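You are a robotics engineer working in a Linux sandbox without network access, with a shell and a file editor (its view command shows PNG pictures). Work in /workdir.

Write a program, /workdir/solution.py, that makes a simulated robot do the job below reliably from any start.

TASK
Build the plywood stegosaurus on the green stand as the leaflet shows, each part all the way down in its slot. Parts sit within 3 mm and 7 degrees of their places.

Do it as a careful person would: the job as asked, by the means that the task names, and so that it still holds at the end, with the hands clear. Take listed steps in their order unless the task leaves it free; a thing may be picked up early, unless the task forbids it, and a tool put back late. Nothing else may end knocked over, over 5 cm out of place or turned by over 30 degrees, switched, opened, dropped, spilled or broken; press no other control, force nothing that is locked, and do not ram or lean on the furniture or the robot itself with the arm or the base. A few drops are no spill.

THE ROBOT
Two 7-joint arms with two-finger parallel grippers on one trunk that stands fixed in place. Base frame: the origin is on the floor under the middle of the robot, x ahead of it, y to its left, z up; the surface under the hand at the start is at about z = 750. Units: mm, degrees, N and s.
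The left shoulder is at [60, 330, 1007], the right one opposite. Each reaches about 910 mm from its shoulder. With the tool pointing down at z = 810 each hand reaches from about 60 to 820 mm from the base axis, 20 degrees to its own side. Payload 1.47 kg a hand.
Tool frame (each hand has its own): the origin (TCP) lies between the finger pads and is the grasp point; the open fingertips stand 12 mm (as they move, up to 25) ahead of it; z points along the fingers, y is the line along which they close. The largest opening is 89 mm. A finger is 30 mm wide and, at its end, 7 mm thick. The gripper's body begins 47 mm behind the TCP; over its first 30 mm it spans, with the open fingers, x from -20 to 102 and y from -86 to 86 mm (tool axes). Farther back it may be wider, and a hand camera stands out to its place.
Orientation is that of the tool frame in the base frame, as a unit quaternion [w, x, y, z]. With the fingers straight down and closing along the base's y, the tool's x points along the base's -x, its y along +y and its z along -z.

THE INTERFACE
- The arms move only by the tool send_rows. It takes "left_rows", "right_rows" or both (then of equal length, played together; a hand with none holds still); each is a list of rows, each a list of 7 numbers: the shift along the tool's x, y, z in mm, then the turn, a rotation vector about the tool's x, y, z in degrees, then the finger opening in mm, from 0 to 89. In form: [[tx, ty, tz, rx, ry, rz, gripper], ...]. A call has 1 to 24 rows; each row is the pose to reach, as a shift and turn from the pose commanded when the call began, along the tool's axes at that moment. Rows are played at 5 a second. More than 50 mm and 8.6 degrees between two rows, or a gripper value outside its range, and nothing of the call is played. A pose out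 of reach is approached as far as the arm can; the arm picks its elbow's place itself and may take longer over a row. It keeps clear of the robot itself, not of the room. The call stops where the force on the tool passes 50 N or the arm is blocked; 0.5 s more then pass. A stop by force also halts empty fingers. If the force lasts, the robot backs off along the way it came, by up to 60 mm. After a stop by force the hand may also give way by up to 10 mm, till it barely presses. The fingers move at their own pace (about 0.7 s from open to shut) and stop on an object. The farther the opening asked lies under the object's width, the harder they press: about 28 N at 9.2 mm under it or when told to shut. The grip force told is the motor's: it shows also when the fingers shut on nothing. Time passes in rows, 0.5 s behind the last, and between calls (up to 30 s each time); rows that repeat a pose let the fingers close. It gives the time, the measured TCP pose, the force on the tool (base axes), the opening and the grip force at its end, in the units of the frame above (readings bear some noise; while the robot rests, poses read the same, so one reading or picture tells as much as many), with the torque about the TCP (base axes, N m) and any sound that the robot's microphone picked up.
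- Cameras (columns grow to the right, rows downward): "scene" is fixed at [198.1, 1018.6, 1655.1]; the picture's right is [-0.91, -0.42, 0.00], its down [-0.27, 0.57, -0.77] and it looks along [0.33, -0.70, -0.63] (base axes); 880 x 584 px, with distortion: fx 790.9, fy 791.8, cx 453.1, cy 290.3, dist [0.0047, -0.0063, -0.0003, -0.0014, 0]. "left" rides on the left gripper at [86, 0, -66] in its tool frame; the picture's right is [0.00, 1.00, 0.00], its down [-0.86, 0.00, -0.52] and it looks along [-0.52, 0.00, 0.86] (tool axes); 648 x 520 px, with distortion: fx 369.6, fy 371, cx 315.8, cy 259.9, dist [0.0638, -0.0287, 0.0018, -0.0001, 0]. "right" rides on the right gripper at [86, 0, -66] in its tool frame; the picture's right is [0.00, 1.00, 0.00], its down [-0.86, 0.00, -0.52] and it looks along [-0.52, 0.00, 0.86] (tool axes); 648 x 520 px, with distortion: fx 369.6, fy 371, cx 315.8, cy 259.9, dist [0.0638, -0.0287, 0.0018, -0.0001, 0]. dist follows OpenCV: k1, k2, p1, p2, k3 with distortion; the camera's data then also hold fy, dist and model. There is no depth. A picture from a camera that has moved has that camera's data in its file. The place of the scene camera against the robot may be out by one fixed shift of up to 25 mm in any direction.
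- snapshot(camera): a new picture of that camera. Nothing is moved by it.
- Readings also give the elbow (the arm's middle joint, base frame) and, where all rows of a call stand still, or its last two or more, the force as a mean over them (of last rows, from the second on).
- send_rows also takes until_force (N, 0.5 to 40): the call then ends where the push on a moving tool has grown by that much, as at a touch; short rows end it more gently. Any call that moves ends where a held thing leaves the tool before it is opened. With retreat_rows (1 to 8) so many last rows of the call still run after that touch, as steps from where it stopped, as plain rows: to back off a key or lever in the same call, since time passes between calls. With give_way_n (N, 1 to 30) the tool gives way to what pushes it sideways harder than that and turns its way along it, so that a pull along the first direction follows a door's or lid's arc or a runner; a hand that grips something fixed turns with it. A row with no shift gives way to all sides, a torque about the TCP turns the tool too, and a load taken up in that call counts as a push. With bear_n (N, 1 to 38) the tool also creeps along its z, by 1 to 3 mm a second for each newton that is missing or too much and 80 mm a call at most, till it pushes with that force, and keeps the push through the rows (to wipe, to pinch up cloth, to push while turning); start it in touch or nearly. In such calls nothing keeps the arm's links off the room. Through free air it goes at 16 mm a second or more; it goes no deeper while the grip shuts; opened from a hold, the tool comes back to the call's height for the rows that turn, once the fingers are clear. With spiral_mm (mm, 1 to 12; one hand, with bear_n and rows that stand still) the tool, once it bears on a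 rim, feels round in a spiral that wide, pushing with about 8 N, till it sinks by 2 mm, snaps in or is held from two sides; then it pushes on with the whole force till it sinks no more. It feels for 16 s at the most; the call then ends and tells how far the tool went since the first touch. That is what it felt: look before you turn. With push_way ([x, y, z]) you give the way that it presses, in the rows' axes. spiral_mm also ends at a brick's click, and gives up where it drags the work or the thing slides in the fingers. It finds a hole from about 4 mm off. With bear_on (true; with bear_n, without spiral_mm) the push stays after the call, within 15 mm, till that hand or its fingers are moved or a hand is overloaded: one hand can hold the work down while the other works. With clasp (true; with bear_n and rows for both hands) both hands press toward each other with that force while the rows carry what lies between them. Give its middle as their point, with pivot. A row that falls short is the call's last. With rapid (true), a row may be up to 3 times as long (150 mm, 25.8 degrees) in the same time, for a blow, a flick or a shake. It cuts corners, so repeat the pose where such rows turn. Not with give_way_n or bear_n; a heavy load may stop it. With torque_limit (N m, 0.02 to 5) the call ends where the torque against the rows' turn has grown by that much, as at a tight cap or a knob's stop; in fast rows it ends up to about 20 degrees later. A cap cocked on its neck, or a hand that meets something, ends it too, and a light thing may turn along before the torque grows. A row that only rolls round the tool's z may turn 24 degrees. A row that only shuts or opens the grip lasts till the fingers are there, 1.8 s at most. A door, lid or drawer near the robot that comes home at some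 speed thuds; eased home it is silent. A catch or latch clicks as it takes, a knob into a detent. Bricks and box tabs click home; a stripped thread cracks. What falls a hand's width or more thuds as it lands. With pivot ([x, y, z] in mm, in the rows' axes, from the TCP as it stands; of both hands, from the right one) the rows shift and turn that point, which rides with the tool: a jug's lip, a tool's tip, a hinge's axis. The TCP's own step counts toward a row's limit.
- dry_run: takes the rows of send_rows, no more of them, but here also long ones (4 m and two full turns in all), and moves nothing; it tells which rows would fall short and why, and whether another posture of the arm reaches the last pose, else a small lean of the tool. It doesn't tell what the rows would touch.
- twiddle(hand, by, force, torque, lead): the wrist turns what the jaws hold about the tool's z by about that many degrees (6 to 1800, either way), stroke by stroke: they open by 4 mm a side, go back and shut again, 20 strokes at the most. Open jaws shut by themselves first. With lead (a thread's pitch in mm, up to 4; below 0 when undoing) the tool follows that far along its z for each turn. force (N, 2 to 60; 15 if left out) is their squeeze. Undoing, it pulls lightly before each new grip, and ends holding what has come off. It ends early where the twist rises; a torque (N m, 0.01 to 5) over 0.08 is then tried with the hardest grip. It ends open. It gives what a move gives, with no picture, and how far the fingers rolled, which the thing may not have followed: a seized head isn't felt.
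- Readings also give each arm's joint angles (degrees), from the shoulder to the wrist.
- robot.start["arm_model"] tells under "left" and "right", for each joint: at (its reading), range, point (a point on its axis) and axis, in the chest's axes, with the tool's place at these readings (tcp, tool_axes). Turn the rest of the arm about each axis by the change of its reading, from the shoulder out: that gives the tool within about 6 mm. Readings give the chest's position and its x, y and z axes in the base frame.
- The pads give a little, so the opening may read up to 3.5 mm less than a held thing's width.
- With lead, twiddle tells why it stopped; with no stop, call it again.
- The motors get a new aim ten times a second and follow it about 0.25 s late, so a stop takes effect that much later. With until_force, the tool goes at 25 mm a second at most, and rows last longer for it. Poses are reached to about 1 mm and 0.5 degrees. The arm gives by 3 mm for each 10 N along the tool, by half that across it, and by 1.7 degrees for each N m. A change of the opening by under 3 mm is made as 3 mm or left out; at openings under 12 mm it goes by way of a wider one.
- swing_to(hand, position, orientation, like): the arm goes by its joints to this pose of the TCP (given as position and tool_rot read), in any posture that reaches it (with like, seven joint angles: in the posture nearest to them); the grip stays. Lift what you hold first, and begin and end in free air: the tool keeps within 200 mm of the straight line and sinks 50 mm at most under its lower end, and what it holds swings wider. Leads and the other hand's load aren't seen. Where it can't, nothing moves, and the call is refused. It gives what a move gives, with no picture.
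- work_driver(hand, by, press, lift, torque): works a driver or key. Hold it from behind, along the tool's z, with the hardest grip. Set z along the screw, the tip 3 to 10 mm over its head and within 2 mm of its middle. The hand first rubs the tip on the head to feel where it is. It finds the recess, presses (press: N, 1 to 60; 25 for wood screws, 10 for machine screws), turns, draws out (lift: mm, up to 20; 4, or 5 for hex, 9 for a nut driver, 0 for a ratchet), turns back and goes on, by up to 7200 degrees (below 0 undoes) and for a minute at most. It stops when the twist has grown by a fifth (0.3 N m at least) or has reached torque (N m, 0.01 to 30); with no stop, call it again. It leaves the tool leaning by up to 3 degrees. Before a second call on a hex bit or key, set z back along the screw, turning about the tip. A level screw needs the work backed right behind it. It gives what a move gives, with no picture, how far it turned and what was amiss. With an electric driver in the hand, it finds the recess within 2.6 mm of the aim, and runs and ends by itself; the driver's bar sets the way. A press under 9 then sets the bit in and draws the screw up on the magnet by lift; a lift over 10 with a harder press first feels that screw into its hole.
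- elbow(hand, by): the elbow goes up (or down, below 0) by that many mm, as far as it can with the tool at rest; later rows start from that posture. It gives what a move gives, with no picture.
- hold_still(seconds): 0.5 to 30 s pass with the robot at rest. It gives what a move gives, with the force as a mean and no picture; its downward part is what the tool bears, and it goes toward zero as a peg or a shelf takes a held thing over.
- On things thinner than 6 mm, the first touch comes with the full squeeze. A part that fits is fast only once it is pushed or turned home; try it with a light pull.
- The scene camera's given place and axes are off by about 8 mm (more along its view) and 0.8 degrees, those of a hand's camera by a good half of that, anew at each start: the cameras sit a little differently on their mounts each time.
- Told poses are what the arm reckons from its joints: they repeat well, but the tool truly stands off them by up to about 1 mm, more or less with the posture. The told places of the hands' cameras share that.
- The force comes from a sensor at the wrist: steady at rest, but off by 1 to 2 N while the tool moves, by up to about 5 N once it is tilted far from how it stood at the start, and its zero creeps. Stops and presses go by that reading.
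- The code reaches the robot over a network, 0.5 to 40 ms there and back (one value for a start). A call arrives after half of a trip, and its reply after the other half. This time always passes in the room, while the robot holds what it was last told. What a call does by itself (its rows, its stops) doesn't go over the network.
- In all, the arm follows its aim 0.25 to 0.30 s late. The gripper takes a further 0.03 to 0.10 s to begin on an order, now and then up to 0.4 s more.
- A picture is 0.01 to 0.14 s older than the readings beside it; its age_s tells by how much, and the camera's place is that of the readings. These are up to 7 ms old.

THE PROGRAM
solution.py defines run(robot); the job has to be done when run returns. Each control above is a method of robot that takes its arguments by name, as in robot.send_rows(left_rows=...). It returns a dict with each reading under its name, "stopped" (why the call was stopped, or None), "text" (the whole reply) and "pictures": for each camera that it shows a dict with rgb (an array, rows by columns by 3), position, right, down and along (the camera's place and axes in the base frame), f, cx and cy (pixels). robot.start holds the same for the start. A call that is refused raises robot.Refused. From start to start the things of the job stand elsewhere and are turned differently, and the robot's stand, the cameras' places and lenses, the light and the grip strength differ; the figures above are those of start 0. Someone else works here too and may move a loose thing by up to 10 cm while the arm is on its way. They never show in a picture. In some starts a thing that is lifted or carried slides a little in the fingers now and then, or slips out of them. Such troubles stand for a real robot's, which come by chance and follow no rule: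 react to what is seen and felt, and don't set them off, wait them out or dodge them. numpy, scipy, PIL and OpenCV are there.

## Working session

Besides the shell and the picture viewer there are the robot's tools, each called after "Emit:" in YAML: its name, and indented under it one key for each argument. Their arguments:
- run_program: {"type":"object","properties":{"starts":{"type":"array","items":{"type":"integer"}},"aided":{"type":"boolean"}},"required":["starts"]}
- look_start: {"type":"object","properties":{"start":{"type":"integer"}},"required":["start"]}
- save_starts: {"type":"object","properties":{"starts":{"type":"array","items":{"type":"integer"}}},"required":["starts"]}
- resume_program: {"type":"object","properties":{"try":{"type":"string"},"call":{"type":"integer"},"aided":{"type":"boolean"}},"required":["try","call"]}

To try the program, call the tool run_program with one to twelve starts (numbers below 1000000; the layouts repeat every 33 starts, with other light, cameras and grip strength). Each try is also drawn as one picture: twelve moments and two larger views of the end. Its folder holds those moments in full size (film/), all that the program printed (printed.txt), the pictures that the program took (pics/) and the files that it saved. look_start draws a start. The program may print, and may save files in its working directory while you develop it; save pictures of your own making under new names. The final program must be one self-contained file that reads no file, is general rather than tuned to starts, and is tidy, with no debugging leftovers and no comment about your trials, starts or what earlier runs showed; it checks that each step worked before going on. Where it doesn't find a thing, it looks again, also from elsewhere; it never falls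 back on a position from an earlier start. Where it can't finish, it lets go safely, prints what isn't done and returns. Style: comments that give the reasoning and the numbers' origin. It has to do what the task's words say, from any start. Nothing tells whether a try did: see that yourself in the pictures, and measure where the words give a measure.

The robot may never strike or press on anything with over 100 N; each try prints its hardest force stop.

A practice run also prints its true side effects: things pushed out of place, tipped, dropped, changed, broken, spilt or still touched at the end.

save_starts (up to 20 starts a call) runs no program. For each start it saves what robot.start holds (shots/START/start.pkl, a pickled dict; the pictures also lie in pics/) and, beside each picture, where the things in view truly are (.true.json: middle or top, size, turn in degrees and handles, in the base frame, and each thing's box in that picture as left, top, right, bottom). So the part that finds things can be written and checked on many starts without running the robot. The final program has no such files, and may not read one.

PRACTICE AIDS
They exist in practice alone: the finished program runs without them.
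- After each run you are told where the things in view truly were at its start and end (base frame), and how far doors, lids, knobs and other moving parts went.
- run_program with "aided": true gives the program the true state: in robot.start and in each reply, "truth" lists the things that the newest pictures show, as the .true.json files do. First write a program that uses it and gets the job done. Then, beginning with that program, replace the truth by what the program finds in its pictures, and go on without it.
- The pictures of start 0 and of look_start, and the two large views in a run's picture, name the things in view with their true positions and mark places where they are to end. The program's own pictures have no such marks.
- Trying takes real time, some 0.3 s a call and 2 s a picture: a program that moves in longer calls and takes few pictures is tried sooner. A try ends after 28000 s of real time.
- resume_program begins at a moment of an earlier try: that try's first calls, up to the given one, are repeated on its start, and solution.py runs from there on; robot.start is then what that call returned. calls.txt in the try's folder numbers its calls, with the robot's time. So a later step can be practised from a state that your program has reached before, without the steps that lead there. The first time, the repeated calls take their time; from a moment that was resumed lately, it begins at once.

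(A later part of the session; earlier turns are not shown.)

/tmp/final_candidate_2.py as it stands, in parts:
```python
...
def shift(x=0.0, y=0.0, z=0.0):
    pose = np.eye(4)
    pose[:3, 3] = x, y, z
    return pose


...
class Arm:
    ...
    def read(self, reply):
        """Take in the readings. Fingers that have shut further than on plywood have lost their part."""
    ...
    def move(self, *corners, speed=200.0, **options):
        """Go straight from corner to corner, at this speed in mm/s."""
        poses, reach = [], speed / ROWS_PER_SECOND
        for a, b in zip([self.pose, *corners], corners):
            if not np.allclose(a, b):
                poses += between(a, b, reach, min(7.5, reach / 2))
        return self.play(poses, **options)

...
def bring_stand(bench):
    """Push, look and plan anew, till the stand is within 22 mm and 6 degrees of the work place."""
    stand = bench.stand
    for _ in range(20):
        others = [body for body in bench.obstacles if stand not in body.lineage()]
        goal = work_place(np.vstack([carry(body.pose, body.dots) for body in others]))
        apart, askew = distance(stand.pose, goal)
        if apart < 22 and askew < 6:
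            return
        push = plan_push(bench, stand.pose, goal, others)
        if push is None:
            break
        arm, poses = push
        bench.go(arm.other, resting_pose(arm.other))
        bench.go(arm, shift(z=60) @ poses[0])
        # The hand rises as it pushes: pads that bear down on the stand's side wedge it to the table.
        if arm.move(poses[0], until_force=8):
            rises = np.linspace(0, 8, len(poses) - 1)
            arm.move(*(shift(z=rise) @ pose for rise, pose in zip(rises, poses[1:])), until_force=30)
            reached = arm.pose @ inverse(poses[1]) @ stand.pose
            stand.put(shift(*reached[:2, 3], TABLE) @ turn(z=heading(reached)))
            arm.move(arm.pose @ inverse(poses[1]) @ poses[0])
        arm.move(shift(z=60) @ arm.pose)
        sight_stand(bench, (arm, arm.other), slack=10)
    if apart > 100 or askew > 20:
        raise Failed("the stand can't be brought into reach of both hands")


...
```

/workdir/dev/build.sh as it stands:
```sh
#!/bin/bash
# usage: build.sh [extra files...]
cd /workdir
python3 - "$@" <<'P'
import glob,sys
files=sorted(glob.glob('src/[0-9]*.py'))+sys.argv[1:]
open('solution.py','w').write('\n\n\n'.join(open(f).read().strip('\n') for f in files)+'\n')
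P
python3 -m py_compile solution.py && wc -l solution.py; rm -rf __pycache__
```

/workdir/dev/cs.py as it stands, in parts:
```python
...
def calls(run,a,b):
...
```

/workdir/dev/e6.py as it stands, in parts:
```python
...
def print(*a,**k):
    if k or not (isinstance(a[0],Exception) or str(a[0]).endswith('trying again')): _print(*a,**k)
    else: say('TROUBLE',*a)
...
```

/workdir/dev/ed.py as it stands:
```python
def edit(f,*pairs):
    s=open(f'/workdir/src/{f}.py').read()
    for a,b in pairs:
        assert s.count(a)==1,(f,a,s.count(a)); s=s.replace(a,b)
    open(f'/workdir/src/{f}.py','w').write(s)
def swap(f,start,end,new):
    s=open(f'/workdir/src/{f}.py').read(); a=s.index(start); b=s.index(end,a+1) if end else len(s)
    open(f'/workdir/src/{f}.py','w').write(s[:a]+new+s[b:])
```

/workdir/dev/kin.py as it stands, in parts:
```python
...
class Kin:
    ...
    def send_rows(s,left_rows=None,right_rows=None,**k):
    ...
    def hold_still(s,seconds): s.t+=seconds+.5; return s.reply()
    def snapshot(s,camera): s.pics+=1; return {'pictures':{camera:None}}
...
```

```bash
cd /workdir && grep -n "class Arm" -A150 src/*.py | cut -d- -f3- | head -230
```

```text
src/40_arm.py:110:class Arm:
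    """One arm with its gripper and camera."""

    def __init__(self, robot, side):
        self.robot, self.side, self.other, self.held = robot, side, None, None
        start = robot.start
        chest = from_axes(start["chest position"], start["chest axes"])
        self.chain = Chain(start["arm_model"][side], chest)
        self.tool = Body("tool")  # what a held part rides on
        self.opening = WIDE_OPEN  # as asked; self.gap is as read
        self.reserved = []  # poses, with their joints, that the other arm is to keep clear of
        self.tried = []  # poses at which it has gone for the present part, to try others next
        self.read(start)
        self.mount = Body("mount", local=inverse(self.pose) @ camera_pose(start["pictures"][side]))

    def read(self, reply):
        """Take in the readings. Fingers that have shut further than on plywood have lost their part."""
        w, *vector = reply[self.side + "_tool_rot"]
        self.pose = shift(*reply[self.side + "_position"])
        self.pose[:3, :3] = Rotation.from_quat([*vector, w]).as_matrix()
        self.tool.local = self.pose
        self.joints = np.array(reply[self.side + "_joint angles"], float)
        self.gap = reply[self.side + "_finger_gap"]
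        self.stopped = reply.get("stopped")
        if self.held and self.gap < 1.0:
            part = self.let_go()
            raise Failed(f"the {part.name} slipped out of the fingers")

    def hold(self, part, grip):
        self.held, part.parent, part.local = part, self.tool, inverse(grip)

    def let_go(self):
        """The held part stays behind where it is now, on nothing known."""
        part, self.held = self.held, None
        part.put(part.pose)
        return part

    def reserve(self, *poses):
        """Stay where you are, with room to go to these poses."""
        stations = [(pose, self.chain.solve(pose, self.joints)) for pose in poses]
        self.reserved = [(self.pose, self.joints)] + [each for each in stations if each[1] is not None]

    def play(self, poses, **options):
        """Play these poses as rows. They count from the measured pose, so errors don't add up."""
        for first in range(0, len(poses), ROWS_PER_CALL):
            back = inverse(self.pose)
            rows = [[*map(float, to_step(back @ pose)), float(self.opening)]
                    for pose in poses[first:first + ROWS_PER_CALL]]
            self.read(self.robot.send_rows(**{self.side + "_rows": rows}, **options))
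            if self.stopped or distance(self.pose, poses[first + len(rows) - 1])[0] > 8:
                return False
        return True

    def move(self, *corners, speed=200.0, **options):
        """Go straight from corner to corner, at this speed in mm/s."""
        poses, reach = [], speed / ROWS_PER_SECOND
        for a, b in zip([self.pose, *corners], corners):
            if not np.allclose(a, b):
                poses += between(a, b, reach, min(7.5, reach / 2))
        return self.play(poses, **options)

    def set_fingers(self, opening):
        if opening != self.opening:
            self.opening = opening
            self.play([self.pose])

    def swing(self, pose, joints):
        """Go by the joints. The robot refuses a wide swing, so that is made in two halves."""
        x, y, z, w = Rotation.from_matrix(pose[:3, :3]).as_quat()
        try:
            self.read(self.robot.swing_to(hand=self.side, position=pose[:3, 3].tolist(),
                                          orientation=[w, x, y, z], like=joints.tolist()))
        except self.robot.Refused:
            half = (self.joints + joints) / 2
            return (np.abs(joints - half).max() > 8 and self.swing(self.chain.forward(half)[0], half)
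                    and self.swing(pose, joints))
        return not self.stopped

    def look(self):
        """A picture, once the arm has come to rest."""
        self.read(self.robot.hold_still(seconds=0.5))
        picture = self.robot.snapshot(camera=self.side)["pictures"][self.side]
        view = View(picture, self.pose, self.mount)
        view.hands = [self.shape(view.tool, own=True), self.other.shape(Body("tool", local=self.other.pose))]
        return view

    def shape(self, tool, own=False):
        """The hand as a body, 1 mm too large all round: nothing is measured next to its image."""
        boxes = hand_boxes(self.gap)[1 if own else 0:] + (-1, 1, -1, 1, -1, 1)
        return Body("hand", [box(*sides, "hand") for sides in boxes], tool)

    def aimed(self, target, away, bearing, elevation, roll=0.0):
        """The tool's pose that puts the camera so far from the target, and so high in that bearing."""
        camera = (shift(*target) @ turn(z=bearing) @ turn(y=90 - elevation) @ shift(z=away)
                  @ turn(x=180) @ turn(z=roll - 90))
        return camera @ inverse(self.mount.local)
```

Emit:
resume_program:
  try: "041_start1014"
  call: 540

```text
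start 1014: the program ran to its end; ended at 794 s after 0 calls; force stops 1, the hardest at 50 N; side effects: none; picture: runs/044_start1014/film.png
truly, at the start (base frame, mm): model stand middle [491.0, 106.0, 760.0], turned -43.0 degrees; hind leg frame middle [666.0, 526.0, 815.0], turned 3.0 degrees; foreleg frame middle [671.0, 446.0, 808.0], turned 3.0 degrees; short rib middle [489.0, 395.0, 787.0], turned 3.0 degrees; small back plate middle [585.0, -146.0, 779.0], turned -87.0 degrees; small back plate middle [639.0, -223.0, 779.0], turned -87.0 degrees; plain rib middle [574.0, 520.0, 790.0], turned 3.0 degrees; long rib middle [669.0, 486.0, 796.0], turned 3.0 degrees; large back plate middle [589.0, -226.0, 784.0], turned -87.0 degrees; large back plate middle [685.0, -141.0, 784.0], turned -87.0 degrees; plain rib middle [673.0, 406.0, 790.0], turned 3.0 degrees; short rib middle [577.0, 481.0, 787.0], turned 3.0 degrees; small back plate middle [635.0, -143.0, 779.0], turned -87.0 degrees; small back plate middle [689.0, -221.0, 779.0], turned -87.0 degrees; wide bone ring middle [487.0, 435.0, 777.0], turned 3.0 degrees; wide bone ring middle [581.0, 401.0, 777.0], turned 3.0 degrees
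truly, at the end (base frame, mm): model stand middle [399.0, 47.0, 760.0], turned -90.0 degrees; hind leg frame middle [399.0, 131.0, 817.0], turned 0.0 degrees; foreleg frame middle [399.0, -37.0, 810.0], turned 0.0 degrees; short rib middle [399.0, -9.0, 851.0], turned 1.0 degrees; small back plate middle [585.0, -146.0, 779.0], turned -87.0 degrees; small back plate middle [639.0, -223.0, 779.0], turned -87.0 degrees; plain rib middle [399.0, 75.0, 856.0], turned 0.0 degrees; long rib middle [399.0, 47.0, 853.0], turned 0.0 degrees; large back plate middle [589.0, -226.0, 784.0], turned -87.0 degrees; large back plate middle [685.0, -141.0, 784.0], turned -87.0 degrees; plain rib middle [399.0, 19.0, 853.0], turned 0.0 degrees; short rib middle [398.0, 103.0, 859.0], turned 1.0 degrees; small back plate middle [635.0, -143.0, 779.0], turned -87.0 degrees; small back plate middle [689.0, -221.0, 779.0], turned -87.0 degrees; wide bone ring middle [487.0, 434.0, 777.0], turned 3.0 degrees; wide bone ring middle [399.0, -67.0, 829.0], turned 0.0 degrees
{'stopped': None, 't': 794.0, 'left_position': [485.9, 373.1, 960.2], 'left_contact_force': [0.3, 0.0, -0.4], 'right_position': [364.6, -170.4, 956.3], 'right_contact_force': [0.3, 0.3, -0.1]}
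t: 794.0
left_position: [485.9, 373.1, 960.2]
left_tool_rot: [-0.067, 0.723, -0.684, -0.067]
left_contact_force: [0.3, 0.0, -0.4]
left_wrist_torque: [0.02, 0.05, 0.01]
left_finger_gap: 88.7
left_gripper_force: 0.1
left_joint angles: [-2.3, -7.3, 1.6, 126.6, -12.2, 61.4, -81.6]
left_elbow: [74.9, 329.1, 1304.1]
right_position: [364.6, -170.4, 956.3]
right_tool_rot: [0.202, -0.555, 0.795, 0.139]
right_contact_force: [0.3, 0.3, -0.1]
right_wrist_torque: [-0.05, -0.01, 0.02]
right_finger_gap: 88.7
right_gripper_force: 0.0
right_joint angles: [17.8, -37.7, -1.1, 158.5, 31.1, 45.4, 107.5]
right_elbow: [-71.0, -373.0, 1271.1]
left joints allow a turn about the tool's z of: [90.0, -260.0]
chest position: [0.1, -0.1, 1007.0]
chest axes: [[1.0, 0.0, -0.0001], [0.0, 1.0, 0.0], [0.0001, 0.0, 1.0]]
stops so far: 1, the hardest at 50 N
```

Emit:
resume_program:
  try: "041_start1014"
  call: 60

```text
start 1014: the program ran to its end; ended at 128 s after 0 calls; force stops 1, the hardest at 50 N; side effects: none; picture: runs/045_start1014/film.png
truly, at the start (base frame, mm): model stand middle [491.0, 106.0, 760.0], turned -43.0 degrees; hind leg frame middle [666.0, 526.0, 815.0], turned 3.0 degrees; foreleg frame middle [671.0, 446.0, 808.0], turned 3.0 degrees; short rib middle [489.0, 395.0, 787.0], turned 3.0 degrees; small back plate middle [585.0, -146.0, 779.0], turned -87.0 degrees; small back plate middle [639.0, -223.0, 779.0], turned -87.0 degrees; plain rib middle [574.0, 520.0, 790.0], turned 3.0 degrees; long rib middle [669.0, 486.0, 796.0], turned 3.0 degrees; large back plate middle [589.0, -226.0, 784.0], turned -87.0 degrees; large back plate middle [685.0, -141.0, 784.0], turned -87.0 degrees; plain rib middle [673.0, 406.0, 790.0], turned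 3.0 degrees; short rib middle [577.0, 481.0, 787.0], turned 3.0 degrees; small back plate middle [635.0, -143.0, 779.0], turned -87.0 degrees; small back plate middle [689.0, -221.0, 779.0], turned -87.0 degrees; wide bone ring middle [487.0, 435.0, 777.0], turned 3.0 degrees; wide bone ring middle [581.0, 401.0, 777.0], turned 3.0 degrees
truly, at the end (base frame, mm): model stand middle [386.0, 49.0, 760.0], turned -90.0 degrees; hind leg frame middle [666.0, 526.0, 815.0], turned 3.0 degrees; foreleg frame middle [671.0, 446.0, 808.0], turned 3.0 degrees; short rib middle [489.0, 395.0, 787.0], turned 3.0 degrees; small back plate middle [585.0, -146.0, 779.0], turned -87.0 degrees; small back plate middle [639.0, -223.0, 779.0], turned -87.0 degrees; plain rib middle [574.0, 520.0, 790.0], turned 3.0 degrees; long rib middle [669.0, 486.0, 796.0], turned 3.0 degrees; large back plate middle [589.0, -226.0, 784.0], turned -87.0 degrees; large back plate middle [685.0, -141.0, 784.0], turned -87.0 degrees; plain rib middle [673.0, 406.0, 790.0], turned 3.0 degrees; short rib middle [577.0, 481.0, 787.0], turned 3.0 degrees; small back plate middle [635.0, -143.0, 779.0], turned -87.0 degrees; small back plate middle [689.0, -221.0, 779.0], turned -87.0 degrees; wide bone ring middle [487.0, 435.0, 777.0], turned 3.0 degrees; wide bone ring middle [581.0, 401.0, 777.0], turned 3.0 degrees
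{'stopped': 'stopped in row 3 (left hand): the force on the tool passed its limit at 50 N (the readings are from after the stop); the commanded pose is now the measured one', 't': 128.2, 'left_position': [315.4, 42.7, 769.4], 'left_contact_force': [-0.2, -0.1, -0.1], 'right_position': [330.4, -495.5, 1040.1], 'right_contact_force': [0.2, -0.1, -0.1]}
t: 128.2
left_position: [315.4, 42.7, 769.4]
left_tool_rot: [-0.001, -0.001, 1.0, 0.001]
left_contact_force: [-0.2, -0.1, -0.1]
left_wrist_torque: [0.02, -0.02, 0.0]
left_finger_gap: 88.7
left_gripper_force: 0.2
left_joint angles: [49.3, 7.4, -0.8, 146.8, 0.3, 25.9, -131.8]
left_elbow: [119.0, 262.8, 1291.1]
right_position: [330.4, -495.5, 1040.1]
right_tool_rot: [0.001, 1.0, 0.003, 0.0]
right_contact_force: [0.2, -0.1, -0.1]
right_wrist_torque: [0.02, 0.01, 0.0]
right_finger_gap: 88.7
right_gripper_force: 0.0
right_joint angles: [-31.1, -31.9, -0.3, 134.1, -0.2, 77.7, -31.6]
right_elbow: [-34.2, -273.2, 1284.0]
left joints allow a turn about the tool's z of: [40.0, -350.0]
chest position: [0.1, -0.1, 1007.0]
chest axes: [[1.0, 0.0, 0.0], [0.0, 1.0, 0.0], [0.0, 0.0, 1.0]]
stops so far: 1, the hardest at 50 N
stopped in row 3 (left hand): the force on the tool passed its limit at 50 N (th
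```

```bash
cd /workdir && python3 - <<'E'
import re
def load(r):
    L=[l.split() for l in open(f'runs/{r}/calls.txt') if re.match(r'\d+ ',l)]
    return [(int(l[0]),float(l[1]),l[3]) for l in L]
for r in ('041_start1014','042_start1014'):
    c=load(r); out=[]
    for (n,t,k),(_,t0,_) in zip(c[56:150],c[55:]):
        out.append(f"{n}:{ {'send_rows':'r','swing_to':'W','hold_still':'h','snapshot':'P'}.get(k,k)}{t-t0:.1f}")
    print(r,' '.join(out))
E
```

```text
041_start1014 57:W4.6 58:r5.8 59:r2.9 60:r2.2 61:r0.7 62:r1.0 63:r1.5 64:W4.1 65:r0.8 66:h1.0 67:P0.0 68:W4.6 69:r5.8 70:r3.0 71:r1.6 72:r0.7 73:r1.2 74:r1.5 75:W4.1 76:r0.8 77:h1.0 78:P0.0 79:r1.5 80:h1.0 81:P0.0 82:r1.0 83:W1.8 84:r0.9 85:h1.0 86:P0.0 87:r1.2 88:W5.8 89:r0.9 90:h1.0 91:P0.0 92:r1.1 93:W3.2 94:r0.8 95:h1.0 96:P0.0 97:r0.8 98:W1.6 99:r0.7 100:h1.0 101:P0.0 102:W2.3 103:r0.7 104:W2.4 105:r0.9 106:h1.0 107:P0.0 108:r1.1 109:W1.9 110:r1.1 111:h1.0 112:P0.0 113:r1.4 114:W5.8 115:r0.9 116:h1.0 117:P0.0 118:r1.2 119:W3.1 120:r1.0 121:h1.0 122:P0.0 123:r1.0 124:W1.5 125:r0.8 126:h1.0 127:P0.0 128:W2.3 129:r0.8 130:W6.4 131:r0.8 132:h1.0 133:P0.0 134:W4.9 135:r1.0 136:h1.0 137:P0.0 138:r2.4 139:r0.9 140:r1.7 141:r1.2 142:r0.9 143:r4.1 144:r7.0 145:W4.2 146:r0.8 147:h1.0 148:P0.0 149:h1.2 150:P0.0
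042_start1014 57:W4.6 58:r5.9 59:r2.9 60:r2.1 61:r0.8 62:r0.9 63:r1.5 64:W4.2 65:r0.7 66:h1.0 67:P0.0 68:r1.5 69:h1.0 70:P0.0 71:r1.1 72:W1.7 73:r1.0 74:h1.0 75:P0.0 76:r1.3 77:W5.7 78:r1.0 79:h1.0 80:P0.0 81:r1.0 82:W3.2 83:r0.8 84:h1.0 85:P0.0 86:r0.8 87:W1.4 88:r0.8 89:h1.0 90:P0.0 91:W2.1 92:r0.7 93:W3.2 94:r2.0 95:h1.0 96:P0.0 97:r1.1 98:W1.8 99:r1.2 100:h1.0 101:P0.0 102:r1.3 103:W5.9 104:r0.9 105:h1.0 106:P0.0 107:r1.1 108:W3.1 109:r1.0 110:h1.0 111:P0.0 112:r1.1 113:W1.5 114:r0.7 115:h1.0 116:P0.0 117:W2.5 118:r0.8 119:W6.8 120:r0.7 121:h1.0 122:P0.0 123:W4.1 124:r1.0 125:h1.0 126:P0.0 127:r2.3 128:r0.9 129:r1.8 130:r1.1 131:r1.0 132:r4.3 133:r6.8 134:W4.2 135:r0.8 136:h1.0 137:P0.0 138:h1.2 139:P0.0 140:r1.2 141:r0.8 142:h1.0 143:P0.0 144:h1.2 145:P0.0 146:r1.3 147:r1.5 148:r1.2 149:h1.0 150:P0.0
```

```bash
cd /workdir && cat > solution.py <<'E'
def run(robot):
    def show(tag, r):
        print(tag, r["t"], r["left_position"], r["left_contact_force"], r["left_wrist_torque"], r["left_tool_rot"], (r["stopped"] or "")[:70])
    show("start", robot.start)
    for rep in range(4):
        rows = [[-12, 0, 0, 0, 0, 0, 89], [-24.5, 0, -4, 0, 0, 0, 89], [-37, 0, -8, 0, 0, 0, 89]]
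        r = robot.send_rows(left_rows=rows, until_force=10)
        show("push", r)
        show(" rest", robot.hold_still(seconds=0.5))
        if rep == 0:
            robot.snapshot(camera="left")
        r = robot.send_rows(left_rows=[[12, 0, 0, 0, 0, 0, 89]])
        r = robot.send_rows(left_rows=[[0, 0, r["left_position"][2] - 766.2, 0, 0, 0, 89]])
        show(" back", r)
E
```

```text
(no output)
```

Emit:
resume_program:
  try: "041_start1014"
  call: 59

```text
start 1014: the program ran to its end; ended at 144 s after 17 calls; force stops 0; side effects: none; picture: runs/046_start1014/film.png
truly, at the start (base frame, mm): model stand middle [491.0, 106.0, 760.0], turned -43.0 degrees; hind leg frame middle [666.0, 526.0, 815.0], turned 3.0 degrees; foreleg frame middle [671.0, 446.0, 808.0], turned 3.0 degrees; short rib middle [489.0, 395.0, 787.0], turned 3.0 degrees; small back plate middle [585.0, -146.0, 779.0], turned -87.0 degrees; small back plate middle [639.0, -223.0, 779.0], turned -87.0 degrees; plain rib middle [574.0, 520.0, 790.0], turned 3.0 degrees; long rib middle [669.0, 486.0, 796.0], turned 3.0 degrees; large back plate middle [589.0, -226.0, 784.0], turned -87.0 degrees; large back plate middle [685.0, -141.0, 784.0], turned -87.0 degrees; plain rib middle [673.0, 406.0, 790.0], turned 3.0 degrees; short rib middle [577.0, 481.0, 787.0], turned 3.0 degrees; small back plate middle [635.0, -143.0, 779.0], turned -87.0 degrees; small back plate middle [689.0, -221.0, 779.0], turned -87.0 degrees; wide bone ring middle [487.0, 435.0, 777.0], turned 3.0 degrees; wide bone ring middle [581.0, 401.0, 777.0], turned 3.0 degrees
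truly, at the end (base frame, mm): model stand middle [432.0, 51.0, 760.0], turned -90.0 degrees; hind leg frame middle [666.0, 526.0, 815.0], turned 3.0 degrees; foreleg frame middle [671.0, 446.0, 808.0], turned 3.0 degrees; short rib middle [489.0, 395.0, 787.0], turned 3.0 degrees; small back plate middle [585.0, -146.0, 779.0], turned -87.0 degrees; small back plate middle [639.0, -223.0, 779.0], turned -87.0 degrees; plain rib middle [574.0, 520.0, 790.0], turned 3.0 degrees; long rib middle [669.0, 486.0, 796.0], turned 3.0 degrees; large back plate middle [589.0, -226.0, 784.0], turned -87.0 degrees; large back plate middle [685.0, -141.0, 784.0], turned -87.0 degrees; plain rib middle [673.0, 406.0, 790.0], turned 3.0 degrees; short rib middle [577.0, 481.0, 787.0], turned 3.0 degrees; small back plate middle [635.0, -143.0, 779.0], turned -87.0 degrees; small back plate middle [689.0, -221.0, 779.0], turned -87.0 degrees; wide bone ring middle [487.0, 435.0, 777.0], turned 3.0 degrees; wide bone ring middle [581.0, 401.0, 777.0], turned 3.0 degrees
start 126.0 [285.0, 49.1, 767.0] [-0.2, -0.2, 0.0] [0.03, -0.04, 0.01] [0.002, -0.003, 1.0, 0.001] 
push 128.1 [322.1, 49.2, 774.7] [-1.1, -0.2, -0.3] [0.05, -0.12, 0.0] [0.002, -0.002, 1.0, 0.001] 
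 rest 129.1 [321.8, 49.0, 774.7] [-0.3, -0.3, -0.1] [0.05, -0.04, 0.0] [0.002, -0.001, 1.0, 0.001] 
 back 130.6 [309.6, 49.3, 766.8] [0.1, -0.6, 0.0] [0.1, 0.02, 0.0] [0.001, -0.001, 1.0, 0.001] 
push 132.7 [335.1, 49.5, 771.0] [-0.2, -0.1, -0.4] [0.01, -0.01, 0.0] [0.002, -0.001, 1.0, 0.001] stopped in row 3 (left hand): the force on the tool changed by as much
 rest 133.7 [334.8, 49.4, 771.0] [-0.2, -0.2, -0.5] [0.03, -0.02, 0.0] [0.002, -0.001, 1.0, 0.001] 
 back 135.2 [323.0, 49.5, 766.7] [-0.4, -0.3, -0.5] [0.04, -0.05, 0.0] [0.002, -0.001, 1.0, 0.001] 
push 137.1 [346.1, 49.2, 769.7] [0.0, 0.0, -0.4] [0.0, 0.0, 0.0] [0.0, 0.001, 1.0, 0.002] stopped in row 3 (left hand): the force on the tool changed by as much
 rest 138.1 [345.9, 49.2, 769.6] [-0.1, 0.0, -0.3] [0.0, -0.01, 0.0] [0.0, 0.001, 1.0, 0.002] 
 back 139.6 [333.6, 49.1, 766.1] [-0.2, -0.2, 0.0] [0.03, -0.02, -0.01] [-0.001, 0.0, 1.0, 0.003] 
push 141.5 [357.0, 49.7, 769.0] [-0.7, 0.0, -0.1] [0.0, -0.09, 0.0] [0.0, 0.0, 1.0, 0.003] stopped in row 3 (left hand): the force on the tool changed by as much
 rest 142.5 [356.7, 49.6, 769.1] [-0.5, -0.1, -0.1] [0.02, -0.07, 0.0] [0.0, 0.001, 1.0, 0.002] 
 back 144.0 [344.5, 49.3, 766.5] [-0.3, -0.1, 0.0] [0.01, -0.04, 0.0] [-0.001, 0.001, 1.0, 0.003]
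```

```bash
cd /workdir && cat > solution.py <<'E'
import numpy as np
from scipy.spatial.transform import Rotation as R
def run(robot):
    S = {"r": robot.start}
    DOWN = R.from_quat([0, 1, 0, 0])
    def go(*pts, **kw):
        r = S["r"]; w, *v = r["left_tool_rot"]; rot = R.from_quat([*v, w]); p = np.array(r["left_position"])
        rows = []; a = p
        for b in map(np.array, pts):
            n = int(np.ceil(np.linalg.norm(b - a) / 30)) or 1
            for k in range(1, n + 1):
                rows.append([*map(float, rot.inv().apply(a + (b - a) * k / n - p)), *map(float, (rot.inv() * DOWN).as_rotvec(degrees=True)), 89])
            a = b
        S["r"] = robot.send_rows(left_rows=rows, **kw)
        return S["r"]
    stand, way, y = 366.5, 1, 49.0
    go((stand - 82, y, 790))
    for z0, z1 in ((766.2, 774.2), (772, 772), (772, 777), (774, 774), (766.2, 766.2), (763.5, 768), (776, 776), (771.5, 776)):
        res = []
        for side in range(2):
            for rep in range(4):
                x = stand - 70 * way
                go((x - 12 * way, y, S["r"]["left_position"][2]), (x - 12 * way, y, z0))
                r = go((x, y, z0), (x + 25 * way, y, z1), until_force=8)
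                got = (r["left_position"][0] - x) * way
                res.append(f"{got:.0f}@{r['left_position'][2]:.1f}" + ("!" if r["stopped"] else ""))
                stand += way * max(got, 0)
            x = stand - 82 * way
            way = -way
            go((x, y, S["r"]["left_position"][2]), (x, y, 800), (stand - 82 * way, y, 800))
        print(z0, z1, res, round(stand))
E
```

```text
(no output)
```

Emit:
resume_program:
  try: "041_start1014"
  call: 59

```text
start 1014: the program ran to its end; ended at 347 s after 145 calls; force stops 1, the hardest at 50 N; side effects: none; picture: runs/047_start1014/film.png
truly, at the start (base frame, mm): model stand middle [491.0, 106.0, 760.0], turned -43.0 degrees; hind leg frame middle [666.0, 526.0, 815.0], turned 3.0 degrees; foreleg frame middle [671.0, 446.0, 808.0], turned 3.0 degrees; short rib middle [489.0, 395.0, 787.0], turned 3.0 degrees; small back plate middle [585.0, -146.0, 779.0], turned -87.0 degrees; small back plate middle [639.0, -223.0, 779.0], turned -87.0 degrees; plain rib middle [574.0, 520.0, 790.0], turned 3.0 degrees; long rib middle [669.0, 486.0, 796.0], turned 3.0 degrees; large back plate middle [589.0, -226.0, 784.0], turned -87.0 degrees; large back plate middle [685.0, -141.0, 784.0], turned -87.0 degrees; plain rib middle [673.0, 406.0, 790.0], turned 3.0 degrees; short rib middle [577.0, 481.0, 787.0], turned 3.0 degrees; small back plate middle [635.0, -143.0, 779.0], turned -87.0 degrees; small back plate middle [689.0, -221.0, 779.0], turned -87.0 degrees; wide bone ring middle [487.0, 435.0, 777.0], turned 3.0 degrees; wide bone ring middle [581.0, 401.0, 777.0], turned 3.0 degrees
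truly, at the end (base frame, mm): model stand middle [328.0, 52.0, 760.0], turned -90.0 degrees; hind leg frame middle [666.0, 526.0, 815.0], turned 3.0 degrees; foreleg frame middle [671.0, 446.0, 808.0], turned 3.0 degrees; short rib middle [489.0, 395.0, 787.0], turned 3.0 degrees; small back plate middle [585.0, -146.0, 779.0], turned -87.0 degrees; small back plate middle [639.0, -223.0, 779.0], turned -87.0 degrees; plain rib middle [574.0, 520.0, 790.0], turned 3.0 degrees; long rib middle [669.0, 486.0, 796.0], turned 3.0 degrees; large back plate middle [589.0, -226.0, 784.0], turned -87.0 degrees; large back plate middle [685.0, -141.0, 784.0], turned -87.0 degrees; plain rib middle [673.0, 406.0, 790.0], turned 3.0 degrees; short rib middle [577.0, 481.0, 787.0], turned 3.0 degrees; small back plate middle [635.0, -143.0, 779.0], turned -87.0 degrees; small back plate middle [689.0, -221.0, 779.0], turned -87.0 degrees; wide bone ring middle [487.0, 435.0, 777.0], turned 3.0 degrees; wide bone ring middle [581.0, 401.0, 777.0], turned 3.0 degrees
766.2 774.2 ['4@766.9!', '23@774.3!', '12@770.0!', '12@769.3!', '23@774.4', '24@775.3', '17@773.4!', '9@769.4!'] 343
772 772 ['9@772.3!', '8@772.0!', '7@771.7!', '24@771.9', '6@772.3!', '8@771.7!', '23@774.1', '6@772.6!'] 348
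772 777 ['21@777.0!', '26@777.1', '25@777.1', '16@775.4!', '8@774.1!', '23@778.3', '13@775.6!', '24@777.8'] 369
774 774 ['7@774.1!', '24@774.1!', '4@773.8!', '11@773.6!', '1@774.4!', '19@775.1!', '13@775.2!', '12@775.1!'] 370
766.2 766.2 ['15@766.5!', '10@765.9!', '7@765.9!', '8@766.2!', '0@766.9!', '23@767.9', '10@766.8!', '13@766.8!'] 363
763.5 768 ['-0@763.7!', '25@767.4', '2@764.3!', '10@765.0!', '9@765.8!', '24@768.2', '14@765.8!', '10@765.5!'] 344
776 776 ['-3@776.1!', '6@775.8!', '13@775.5!', '8@776.1!', '5@776.9!', '24@777.0', '14@777.4!', '11@777.0!'] 317
771.5 776 ['25@776.8', '7@772.5!', '17@773.5!', '16@774.8!', '4@773.4!', '7@773.0!', '20@775.8!', '24@776.2'] 328
```

```bash
cd /workdir && cat > solution.py <<'E'
import numpy as np
from scipy.spatial.transform import Rotation as R
def run(robot):
    S = {"r": robot.start, "rot": R.from_quat([0, 1, 0, 0])}
    DOWN = R.from_quat([0, 1, 0, 0])
    def go(*pts, step=30, **kw):
        r = S["r"]; w, *v = r["left_tool_rot"]; rot = R.from_quat([*v, w]); p = np.array(r["left_position"])
        pos = []; a = p
        rv = (rot.inv() * S["rot"]).as_rotvec(degrees=True)
        for b in map(np.array, pts):
            n = max(int(np.ceil(np.linalg.norm(b - a) / step)), int(np.ceil(np.linalg.norm(rv) / 7)), 1)
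            pos += [a + (b - a) * k / n for k in range(1, n + 1)]
            a = b
        big = np.linalg.norm(rv) > 3
        rows = [[*map(float, rot.inv().apply(q - p)), *map(float, rv * ((i + 1) / len(pos) if big else 1)), 89] for i, q in enumerate(pos)]
        S["r"] = robot.send_rows(left_rows=rows, **kw)
        return S["r"]
    stand, way, y = 366.5, 1, 49.0
    go((stand - 70, y, 766.2))
    out = []
    for k in range(14):
        r = go((stand - 70 + 3 * (k + 1), y, 766.2))
        out.append((r["left_position"][0], r["left_position"][2], r["left_contact_force"], r["left_wrist_torque"][1]))
        if np.linalg.norm(r["left_contact_force"]) > 25:
            break
    for o in out: print(o)
    stand = r["left_position"][0] + 70
    go((stand - 90, y, 767)); go((stand - 90, y, 810))
    way = -1
    for name, lean, rise, step in (("lead20", 20, 0, 30), ("lead20 rise", 20, 5, 30), ("lead10", 10, 0, 30), ("slow", 0, 8, 2), ("trail10", -10, 0, 30), ("steep", 0, 12, 30)):
        res = []
        for side in range(2):
            a = np.radians(lean)
            S["rot"] = R.from_euler("y", -lean * way, degrees=True) * DOWN
            off = 55 + 15 * np.cos(a) + 12.2 * np.sin(a) if lean >= 0 else 55 + 15 * np.cos(a)
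            z0 = 753 + 12.2 * np.cos(a) + 15 * abs(np.sin(a))
            go((stand - (off + 12) * way, y, 810))
            for rep in range(3):
                x = stand - off * way
                go((x - 12 * way, y, S["r"]["left_position"][2]), (x - 12 * way, y, z0))
                r = go((x, y, z0), (x + 25 * way, y, z0 + rise), until_force=8, step=step)
                got = (r["left_position"][0] - x) * way
                res.append(f"{got:.0f}" + ("!" if r["stopped"] else "") + ("F" if "limit" in (r["stopped"] or "") else ""))
                stand += way * max(got, 0)
            x = stand - (off + 12) * way
            go((x, y, S["r"]["left_position"][2]), (x, y, 810))
            way = -way
        print(name, res, round(stand))
E
```

```text
(no output)
```

Emit:
resume_program:
  try: "041_start1014"
  call: 59

```text
start 1014: the program ran to its end; ended at 298 s after 113 calls; force stops 0; side effects: none; picture: runs/048_start1014/film.png
truly, at the start (base frame, mm): model stand middle [491.0, 106.0, 760.0], turned -43.0 degrees; hind leg frame middle [666.0, 526.0, 815.0], turned 3.0 degrees; foreleg frame middle [671.0, 446.0, 808.0], turned 3.0 degrees; short rib middle [489.0, 395.0, 787.0], turned 3.0 degrees; small back plate middle [585.0, -146.0, 779.0], turned -87.0 degrees; small back plate middle [639.0, -223.0, 779.0], turned -87.0 degrees; plain rib middle [574.0, 520.0, 790.0], turned 3.0 degrees; long rib middle [669.0, 486.0, 796.0], turned 3.0 degrees; large back plate middle [589.0, -226.0, 784.0], turned -87.0 degrees; large back plate middle [685.0, -141.0, 784.0], turned -87.0 degrees; plain rib middle [673.0, 406.0, 790.0], turned 3.0 degrees; short rib middle [577.0, 481.0, 787.0], turned 3.0 degrees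; small back plate middle [635.0, -143.0, 779.0], turned -87.0 degrees; small back plate middle [689.0, -221.0, 779.0], turned -87.0 degrees; wide bone ring middle [487.0, 435.0, 777.0], turned 3.0 degrees; wide bone ring middle [581.0, 401.0, 777.0], turned 3.0 degrees
truly, at the end (base frame, mm): model stand middle [396.0, 53.0, 760.0], turned -90.0 degrees; hind leg frame middle [666.0, 526.0, 815.0], turned 3.0 degrees; foreleg frame middle [671.0, 446.0, 808.0], turned 3.0 degrees; short rib middle [489.0, 395.0, 787.0], turned 3.0 degrees; small back plate middle [585.0, -146.0, 779.0], turned -87.0 degrees; small back plate middle [639.0, -223.0, 779.0], turned -87.0 degrees; plain rib middle [574.0, 520.0, 790.0], turned 3.0 degrees; long rib middle [669.0, 486.0, 796.0], turned 3.0 degrees; large back plate middle [589.0, -226.0, 784.0], turned -87.0 degrees; large back plate middle [685.0, -141.0, 784.0], turned -87.0 degrees; plain rib middle [673.0, 406.0, 790.0], turned 3.0 degrees; short rib middle [577.0, 481.0, 787.0], turned 3.0 degrees; small back plate middle [635.0, -143.0, 779.0], turned -87.0 degrees; small back plate middle [689.0, -221.0, 779.0], turned -87.0 degrees; wide bone ring middle [487.0, 435.0, 777.0], turned 3.0 degrees; wide bone ring middle [581.0, 401.0, 777.0], turned 3.0 degrees
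(299.7, 766.7, [-2.7, 0.1, 1.0], -0.04)
(302.3, 766.4, [-3.3, -0.4, 0.8], -0.05)
(305.6, 765.7, [-2.1, -0.3, 0.1], -0.02)
(309.0, 766.2, [-3.0, -0.3, 0.7], -0.02)
(310.5, 766.2, [-2.4, -0.8, 0.4], 0.02)
(315.3, 766.6, [-2.1, -0.2, 0.7], 0.01)
(316.4, 766.2, [-3.2, -0.5, 0.9], -0.01)
(321.2, 766.2, [-3.0, -0.2, 0.7], -0.04)
(324.4, 766.0, [-2.1, 0.1, -0.1], -0.06)
(325.8, 766.1, [-2.2, -0.2, 0.0], -0.01)
(329.4, 766.7, [-3.2, -0.4, 0.5], -0.09)
(332.1, 765.4, [-2.2, 0.1, 0.6], 0.08)
(335.9, 766.5, [-2.6, 0.2, -0.3], -0.1)
(339.0, 765.9, [-2.8, -0.4, 0.8], -0.05)
lead20 ['8!', '19!', '8!', '25', '3!', '13!'] 414
lead20 rise ['23', '20!', '11!', '25', '6!', '25'] 416
lead10 ['13!', '15!', '23', '10!', '11!', '11!'] 397
slow ['24', '24', '25', '24', '25', '25'] 398
trail10 ['10!', '11!', '7!', '-0!', '13!', '8!'] 391
steep ['24', '25', '7!', '22!', '14!', '26'] 396
```

```bash
cd /workdir && cat > solution.py <<'E'
import numpy as np
from scipy.spatial.transform import Rotation as R
def run(robot):
    S = {"r": robot.start}
    DOWN = R.from_quat([0, 1, 0, 0])
    def go(*pts, step=30, **kw):
        pos = []; a = np.array(S["r"]["left_position"])
        for b in map(np.array, pts):
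            n = max(int(np.ceil(np.linalg.norm(b - a) / step)), 1)
            pos += [a + (b - a) * k / n for k in range(1, n + 1)]
            a = b
        for i in range(0, len(pos), 24):
            r = S["r"]; w, *v = r["left_tool_rot"]; rot = R.from_quat([*v, w]); p = np.array(r["left_position"])
            rv = (rot.inv() * DOWN).as_rotvec(degrees=True)
            S["r"] = robot.send_rows(left_rows=[[*map(float, rot.inv().apply(q - p)), *map(float, rv), 89] for q in pos[i:i + 24]], **kw)
            if S["r"]["stopped"]: break
        return S["r"]
    stand, way, y = 366.5, 1, 49.0
    go((stand - 82, y, 800))
    for step, rise, force in ((2, 8, 8), (2, 0, 8), (3, 8, 8), (1.5, 8, 8), (2, 8, 15)):
        res = []
        for side in range(6):
            x = stand - 70 * way
            go((x - 12 * way, y, 800), (x - 12 * way, y, 766.2))
            length = 460 - stand if way > 0 else stand - 360
            r = go((x, y, 766.2), (x + length * way, y, 766.2 + rise), until_force=force, step=step)
            got = (r["left_position"][0] - x) * way
            res.append(f"{got:.0f}/{length:.0f}" + ("!" if r["stopped"] else "") + ("F" if "limit" in (r["stopped"] or "") else ""))
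            stand += way * max(got, 0)
            x = stand - 82 * way
            go((x, y, S["r"]["left_position"][2]), (x, y, 800))
            way = -way
        print(step, rise, force, res, round(stand))
E
```

```text
(no output)
```

Emit:
resume_program:
  try: "041_start1014"
  call: 59

```text
start 1014: the program ran to its end; ended at 485 s after 123 calls; force stops 0; side effects: none; picture: runs/049_start1014/film.png
truly, at the start (base frame, mm): model stand middle [491.0, 106.0, 760.0], turned -43.0 degrees; hind leg frame middle [666.0, 526.0, 815.0], turned 3.0 degrees; foreleg frame middle [671.0, 446.0, 808.0], turned 3.0 degrees; short rib middle [489.0, 395.0, 787.0], turned 3.0 degrees; small back plate middle [585.0, -146.0, 779.0], turned -87.0 degrees; small back plate middle [639.0, -223.0, 779.0], turned -87.0 degrees; plain rib middle [574.0, 520.0, 790.0], turned 3.0 degrees; long rib middle [669.0, 486.0, 796.0], turned 3.0 degrees; large back plate middle [589.0, -226.0, 784.0], turned -87.0 degrees; large back plate middle [685.0, -141.0, 784.0], turned -87.0 degrees; plain rib middle [673.0, 406.0, 790.0], turned 3.0 degrees; short rib middle [577.0, 481.0, 787.0], turned 3.0 degrees; small back plate middle [635.0, -143.0, 779.0], turned -87.0 degrees; small back plate middle [689.0, -221.0, 779.0], turned -87.0 degrees; wide bone ring middle [487.0, 435.0, 777.0], turned 3.0 degrees; wide bone ring middle [581.0, 401.0, 777.0], turned 3.0 degrees
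truly, at the end (base frame, mm): model stand middle [360.0, 56.0, 760.0], turned -90.0 degrees; hind leg frame middle [666.0, 526.0, 815.0], turned 3.0 degrees; foreleg frame middle [671.0, 446.0, 808.0], turned 3.0 degrees; short rib middle [489.0, 395.0, 787.0], turned 3.0 degrees; small back plate middle [585.0, -146.0, 779.0], turned -87.0 degrees; small back plate middle [639.0, -223.0, 779.0], turned -87.0 degrees; plain rib middle [574.0, 520.0, 790.0], turned 3.0 degrees; long rib middle [669.0, 486.0, 796.0], turned 3.0 degrees; large back plate middle [589.0, -226.0, 784.0], turned -87.0 degrees; large back plate middle [685.0, -141.0, 784.0], turned -87.0 degrees; plain rib middle [673.0, 406.0, 790.0], turned 3.0 degrees; short rib middle [577.0, 481.0, 787.0], turned 3.0 degrees; small back plate middle [635.0, -143.0, 779.0], turned -87.0 degrees; small back plate middle [689.0, -221.0, 779.0], turned -87.0 degrees; wide bone ring middle [487.0, 435.0, 777.0], turned 3.0 degrees; wide bone ring middle [581.0, 401.0, 777.0], turned 3.0 degrees
2 8 8 ['94/94', '100/100', '100/100', '100/100', '99/100', '99/99'] 360
2 0 8 ['26/100!', '26/27', '77/99!', '77/77', '38/100!', '37/38'] 361
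3 8 8 ['28/99!', '28/28', '74/100!', '74/74', '18/100!', '19/19'] 360
1.5 8 8 ['4/100!', '4/3', '52/101!', '51/52', '18/100!', '18/18'] 360
2 8 15 ['99/100', '99/99', '100/100', '101/100', '101/101', '100/100'] 360
```

```bash
cd /workdir && python3 - <<'E'
exec(open('dev/ed.py').read())
edit('60_stand',
("""        # The hand rises as it pushes: pads that bear down on the stand's side wedge it to the table.
        if arm.move(poses[0], until_force=8):
            rises = np.linspace(0, 8, len(poses) - 1)
            arm.move(*(shift(z=rise) @ pose for rise, pose in zip(rises, poses[1:])), until_force=30)
""",
"""        if arm.move(poses[0], until_force=8):
            # The hand rises as it pushes, so that the pads don't drag the stand down on the table.
            # Should it catch all the same, the stop comes 0.25 s late: at 10 mm/s that adds 17 N.
            way = [shift(z=rise) @ pose for rise, pose in zip(np.linspace(0, 8, len(poses) - 1), poses[1:])]
            arm.move(*way, speed=10, until_force=20)
"""),
("    for _ in range(20):\n        others","    for _ in range(30):\n        others"))
E
dev/build.sh && diff /tmp/final_candidate_2.py solution.py; awk '{ if (length>m) m=length } END {print m}' solution.py; md5sum solution.py; cp solution.py /tmp/final_candidate_3.py; rm -rf /tmp/src_050; cp -r src /tmp/src_050
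grep -n "def between" -A14 src/10*.py
```

```text
2616 solution.py
1659c1659
<     for _ in range(20):
---
>     for _ in range(30):
1671d1670
<         # The hand rises as it pushes: pads that bear down on the stand's side wedge it to the table.
1673,1674c1672,1675
<             rises = np.linspace(0, 8, len(poses) - 1)
<             arm.move(*(shift(z=rise) @ pose for rise, pose in zip(rises, poses[1:])), until_force=30)
---
>             # The hand rises as it pushes, so that the pads don't drag the stand down on the table.
>             # Should it catch all the same, the stop comes 0.25 s late: at 10 mm/s that adds 17 N.
>             way = [shift(z=rise) @ pose for rise, pose in zip(np.linspace(0, 8, len(poses) - 1), poses[1:])]
>             arm.move(*way, speed=10, until_force=20)
116
dce92d8f466edb09ad1e7292b6b502e8  solution.py
```

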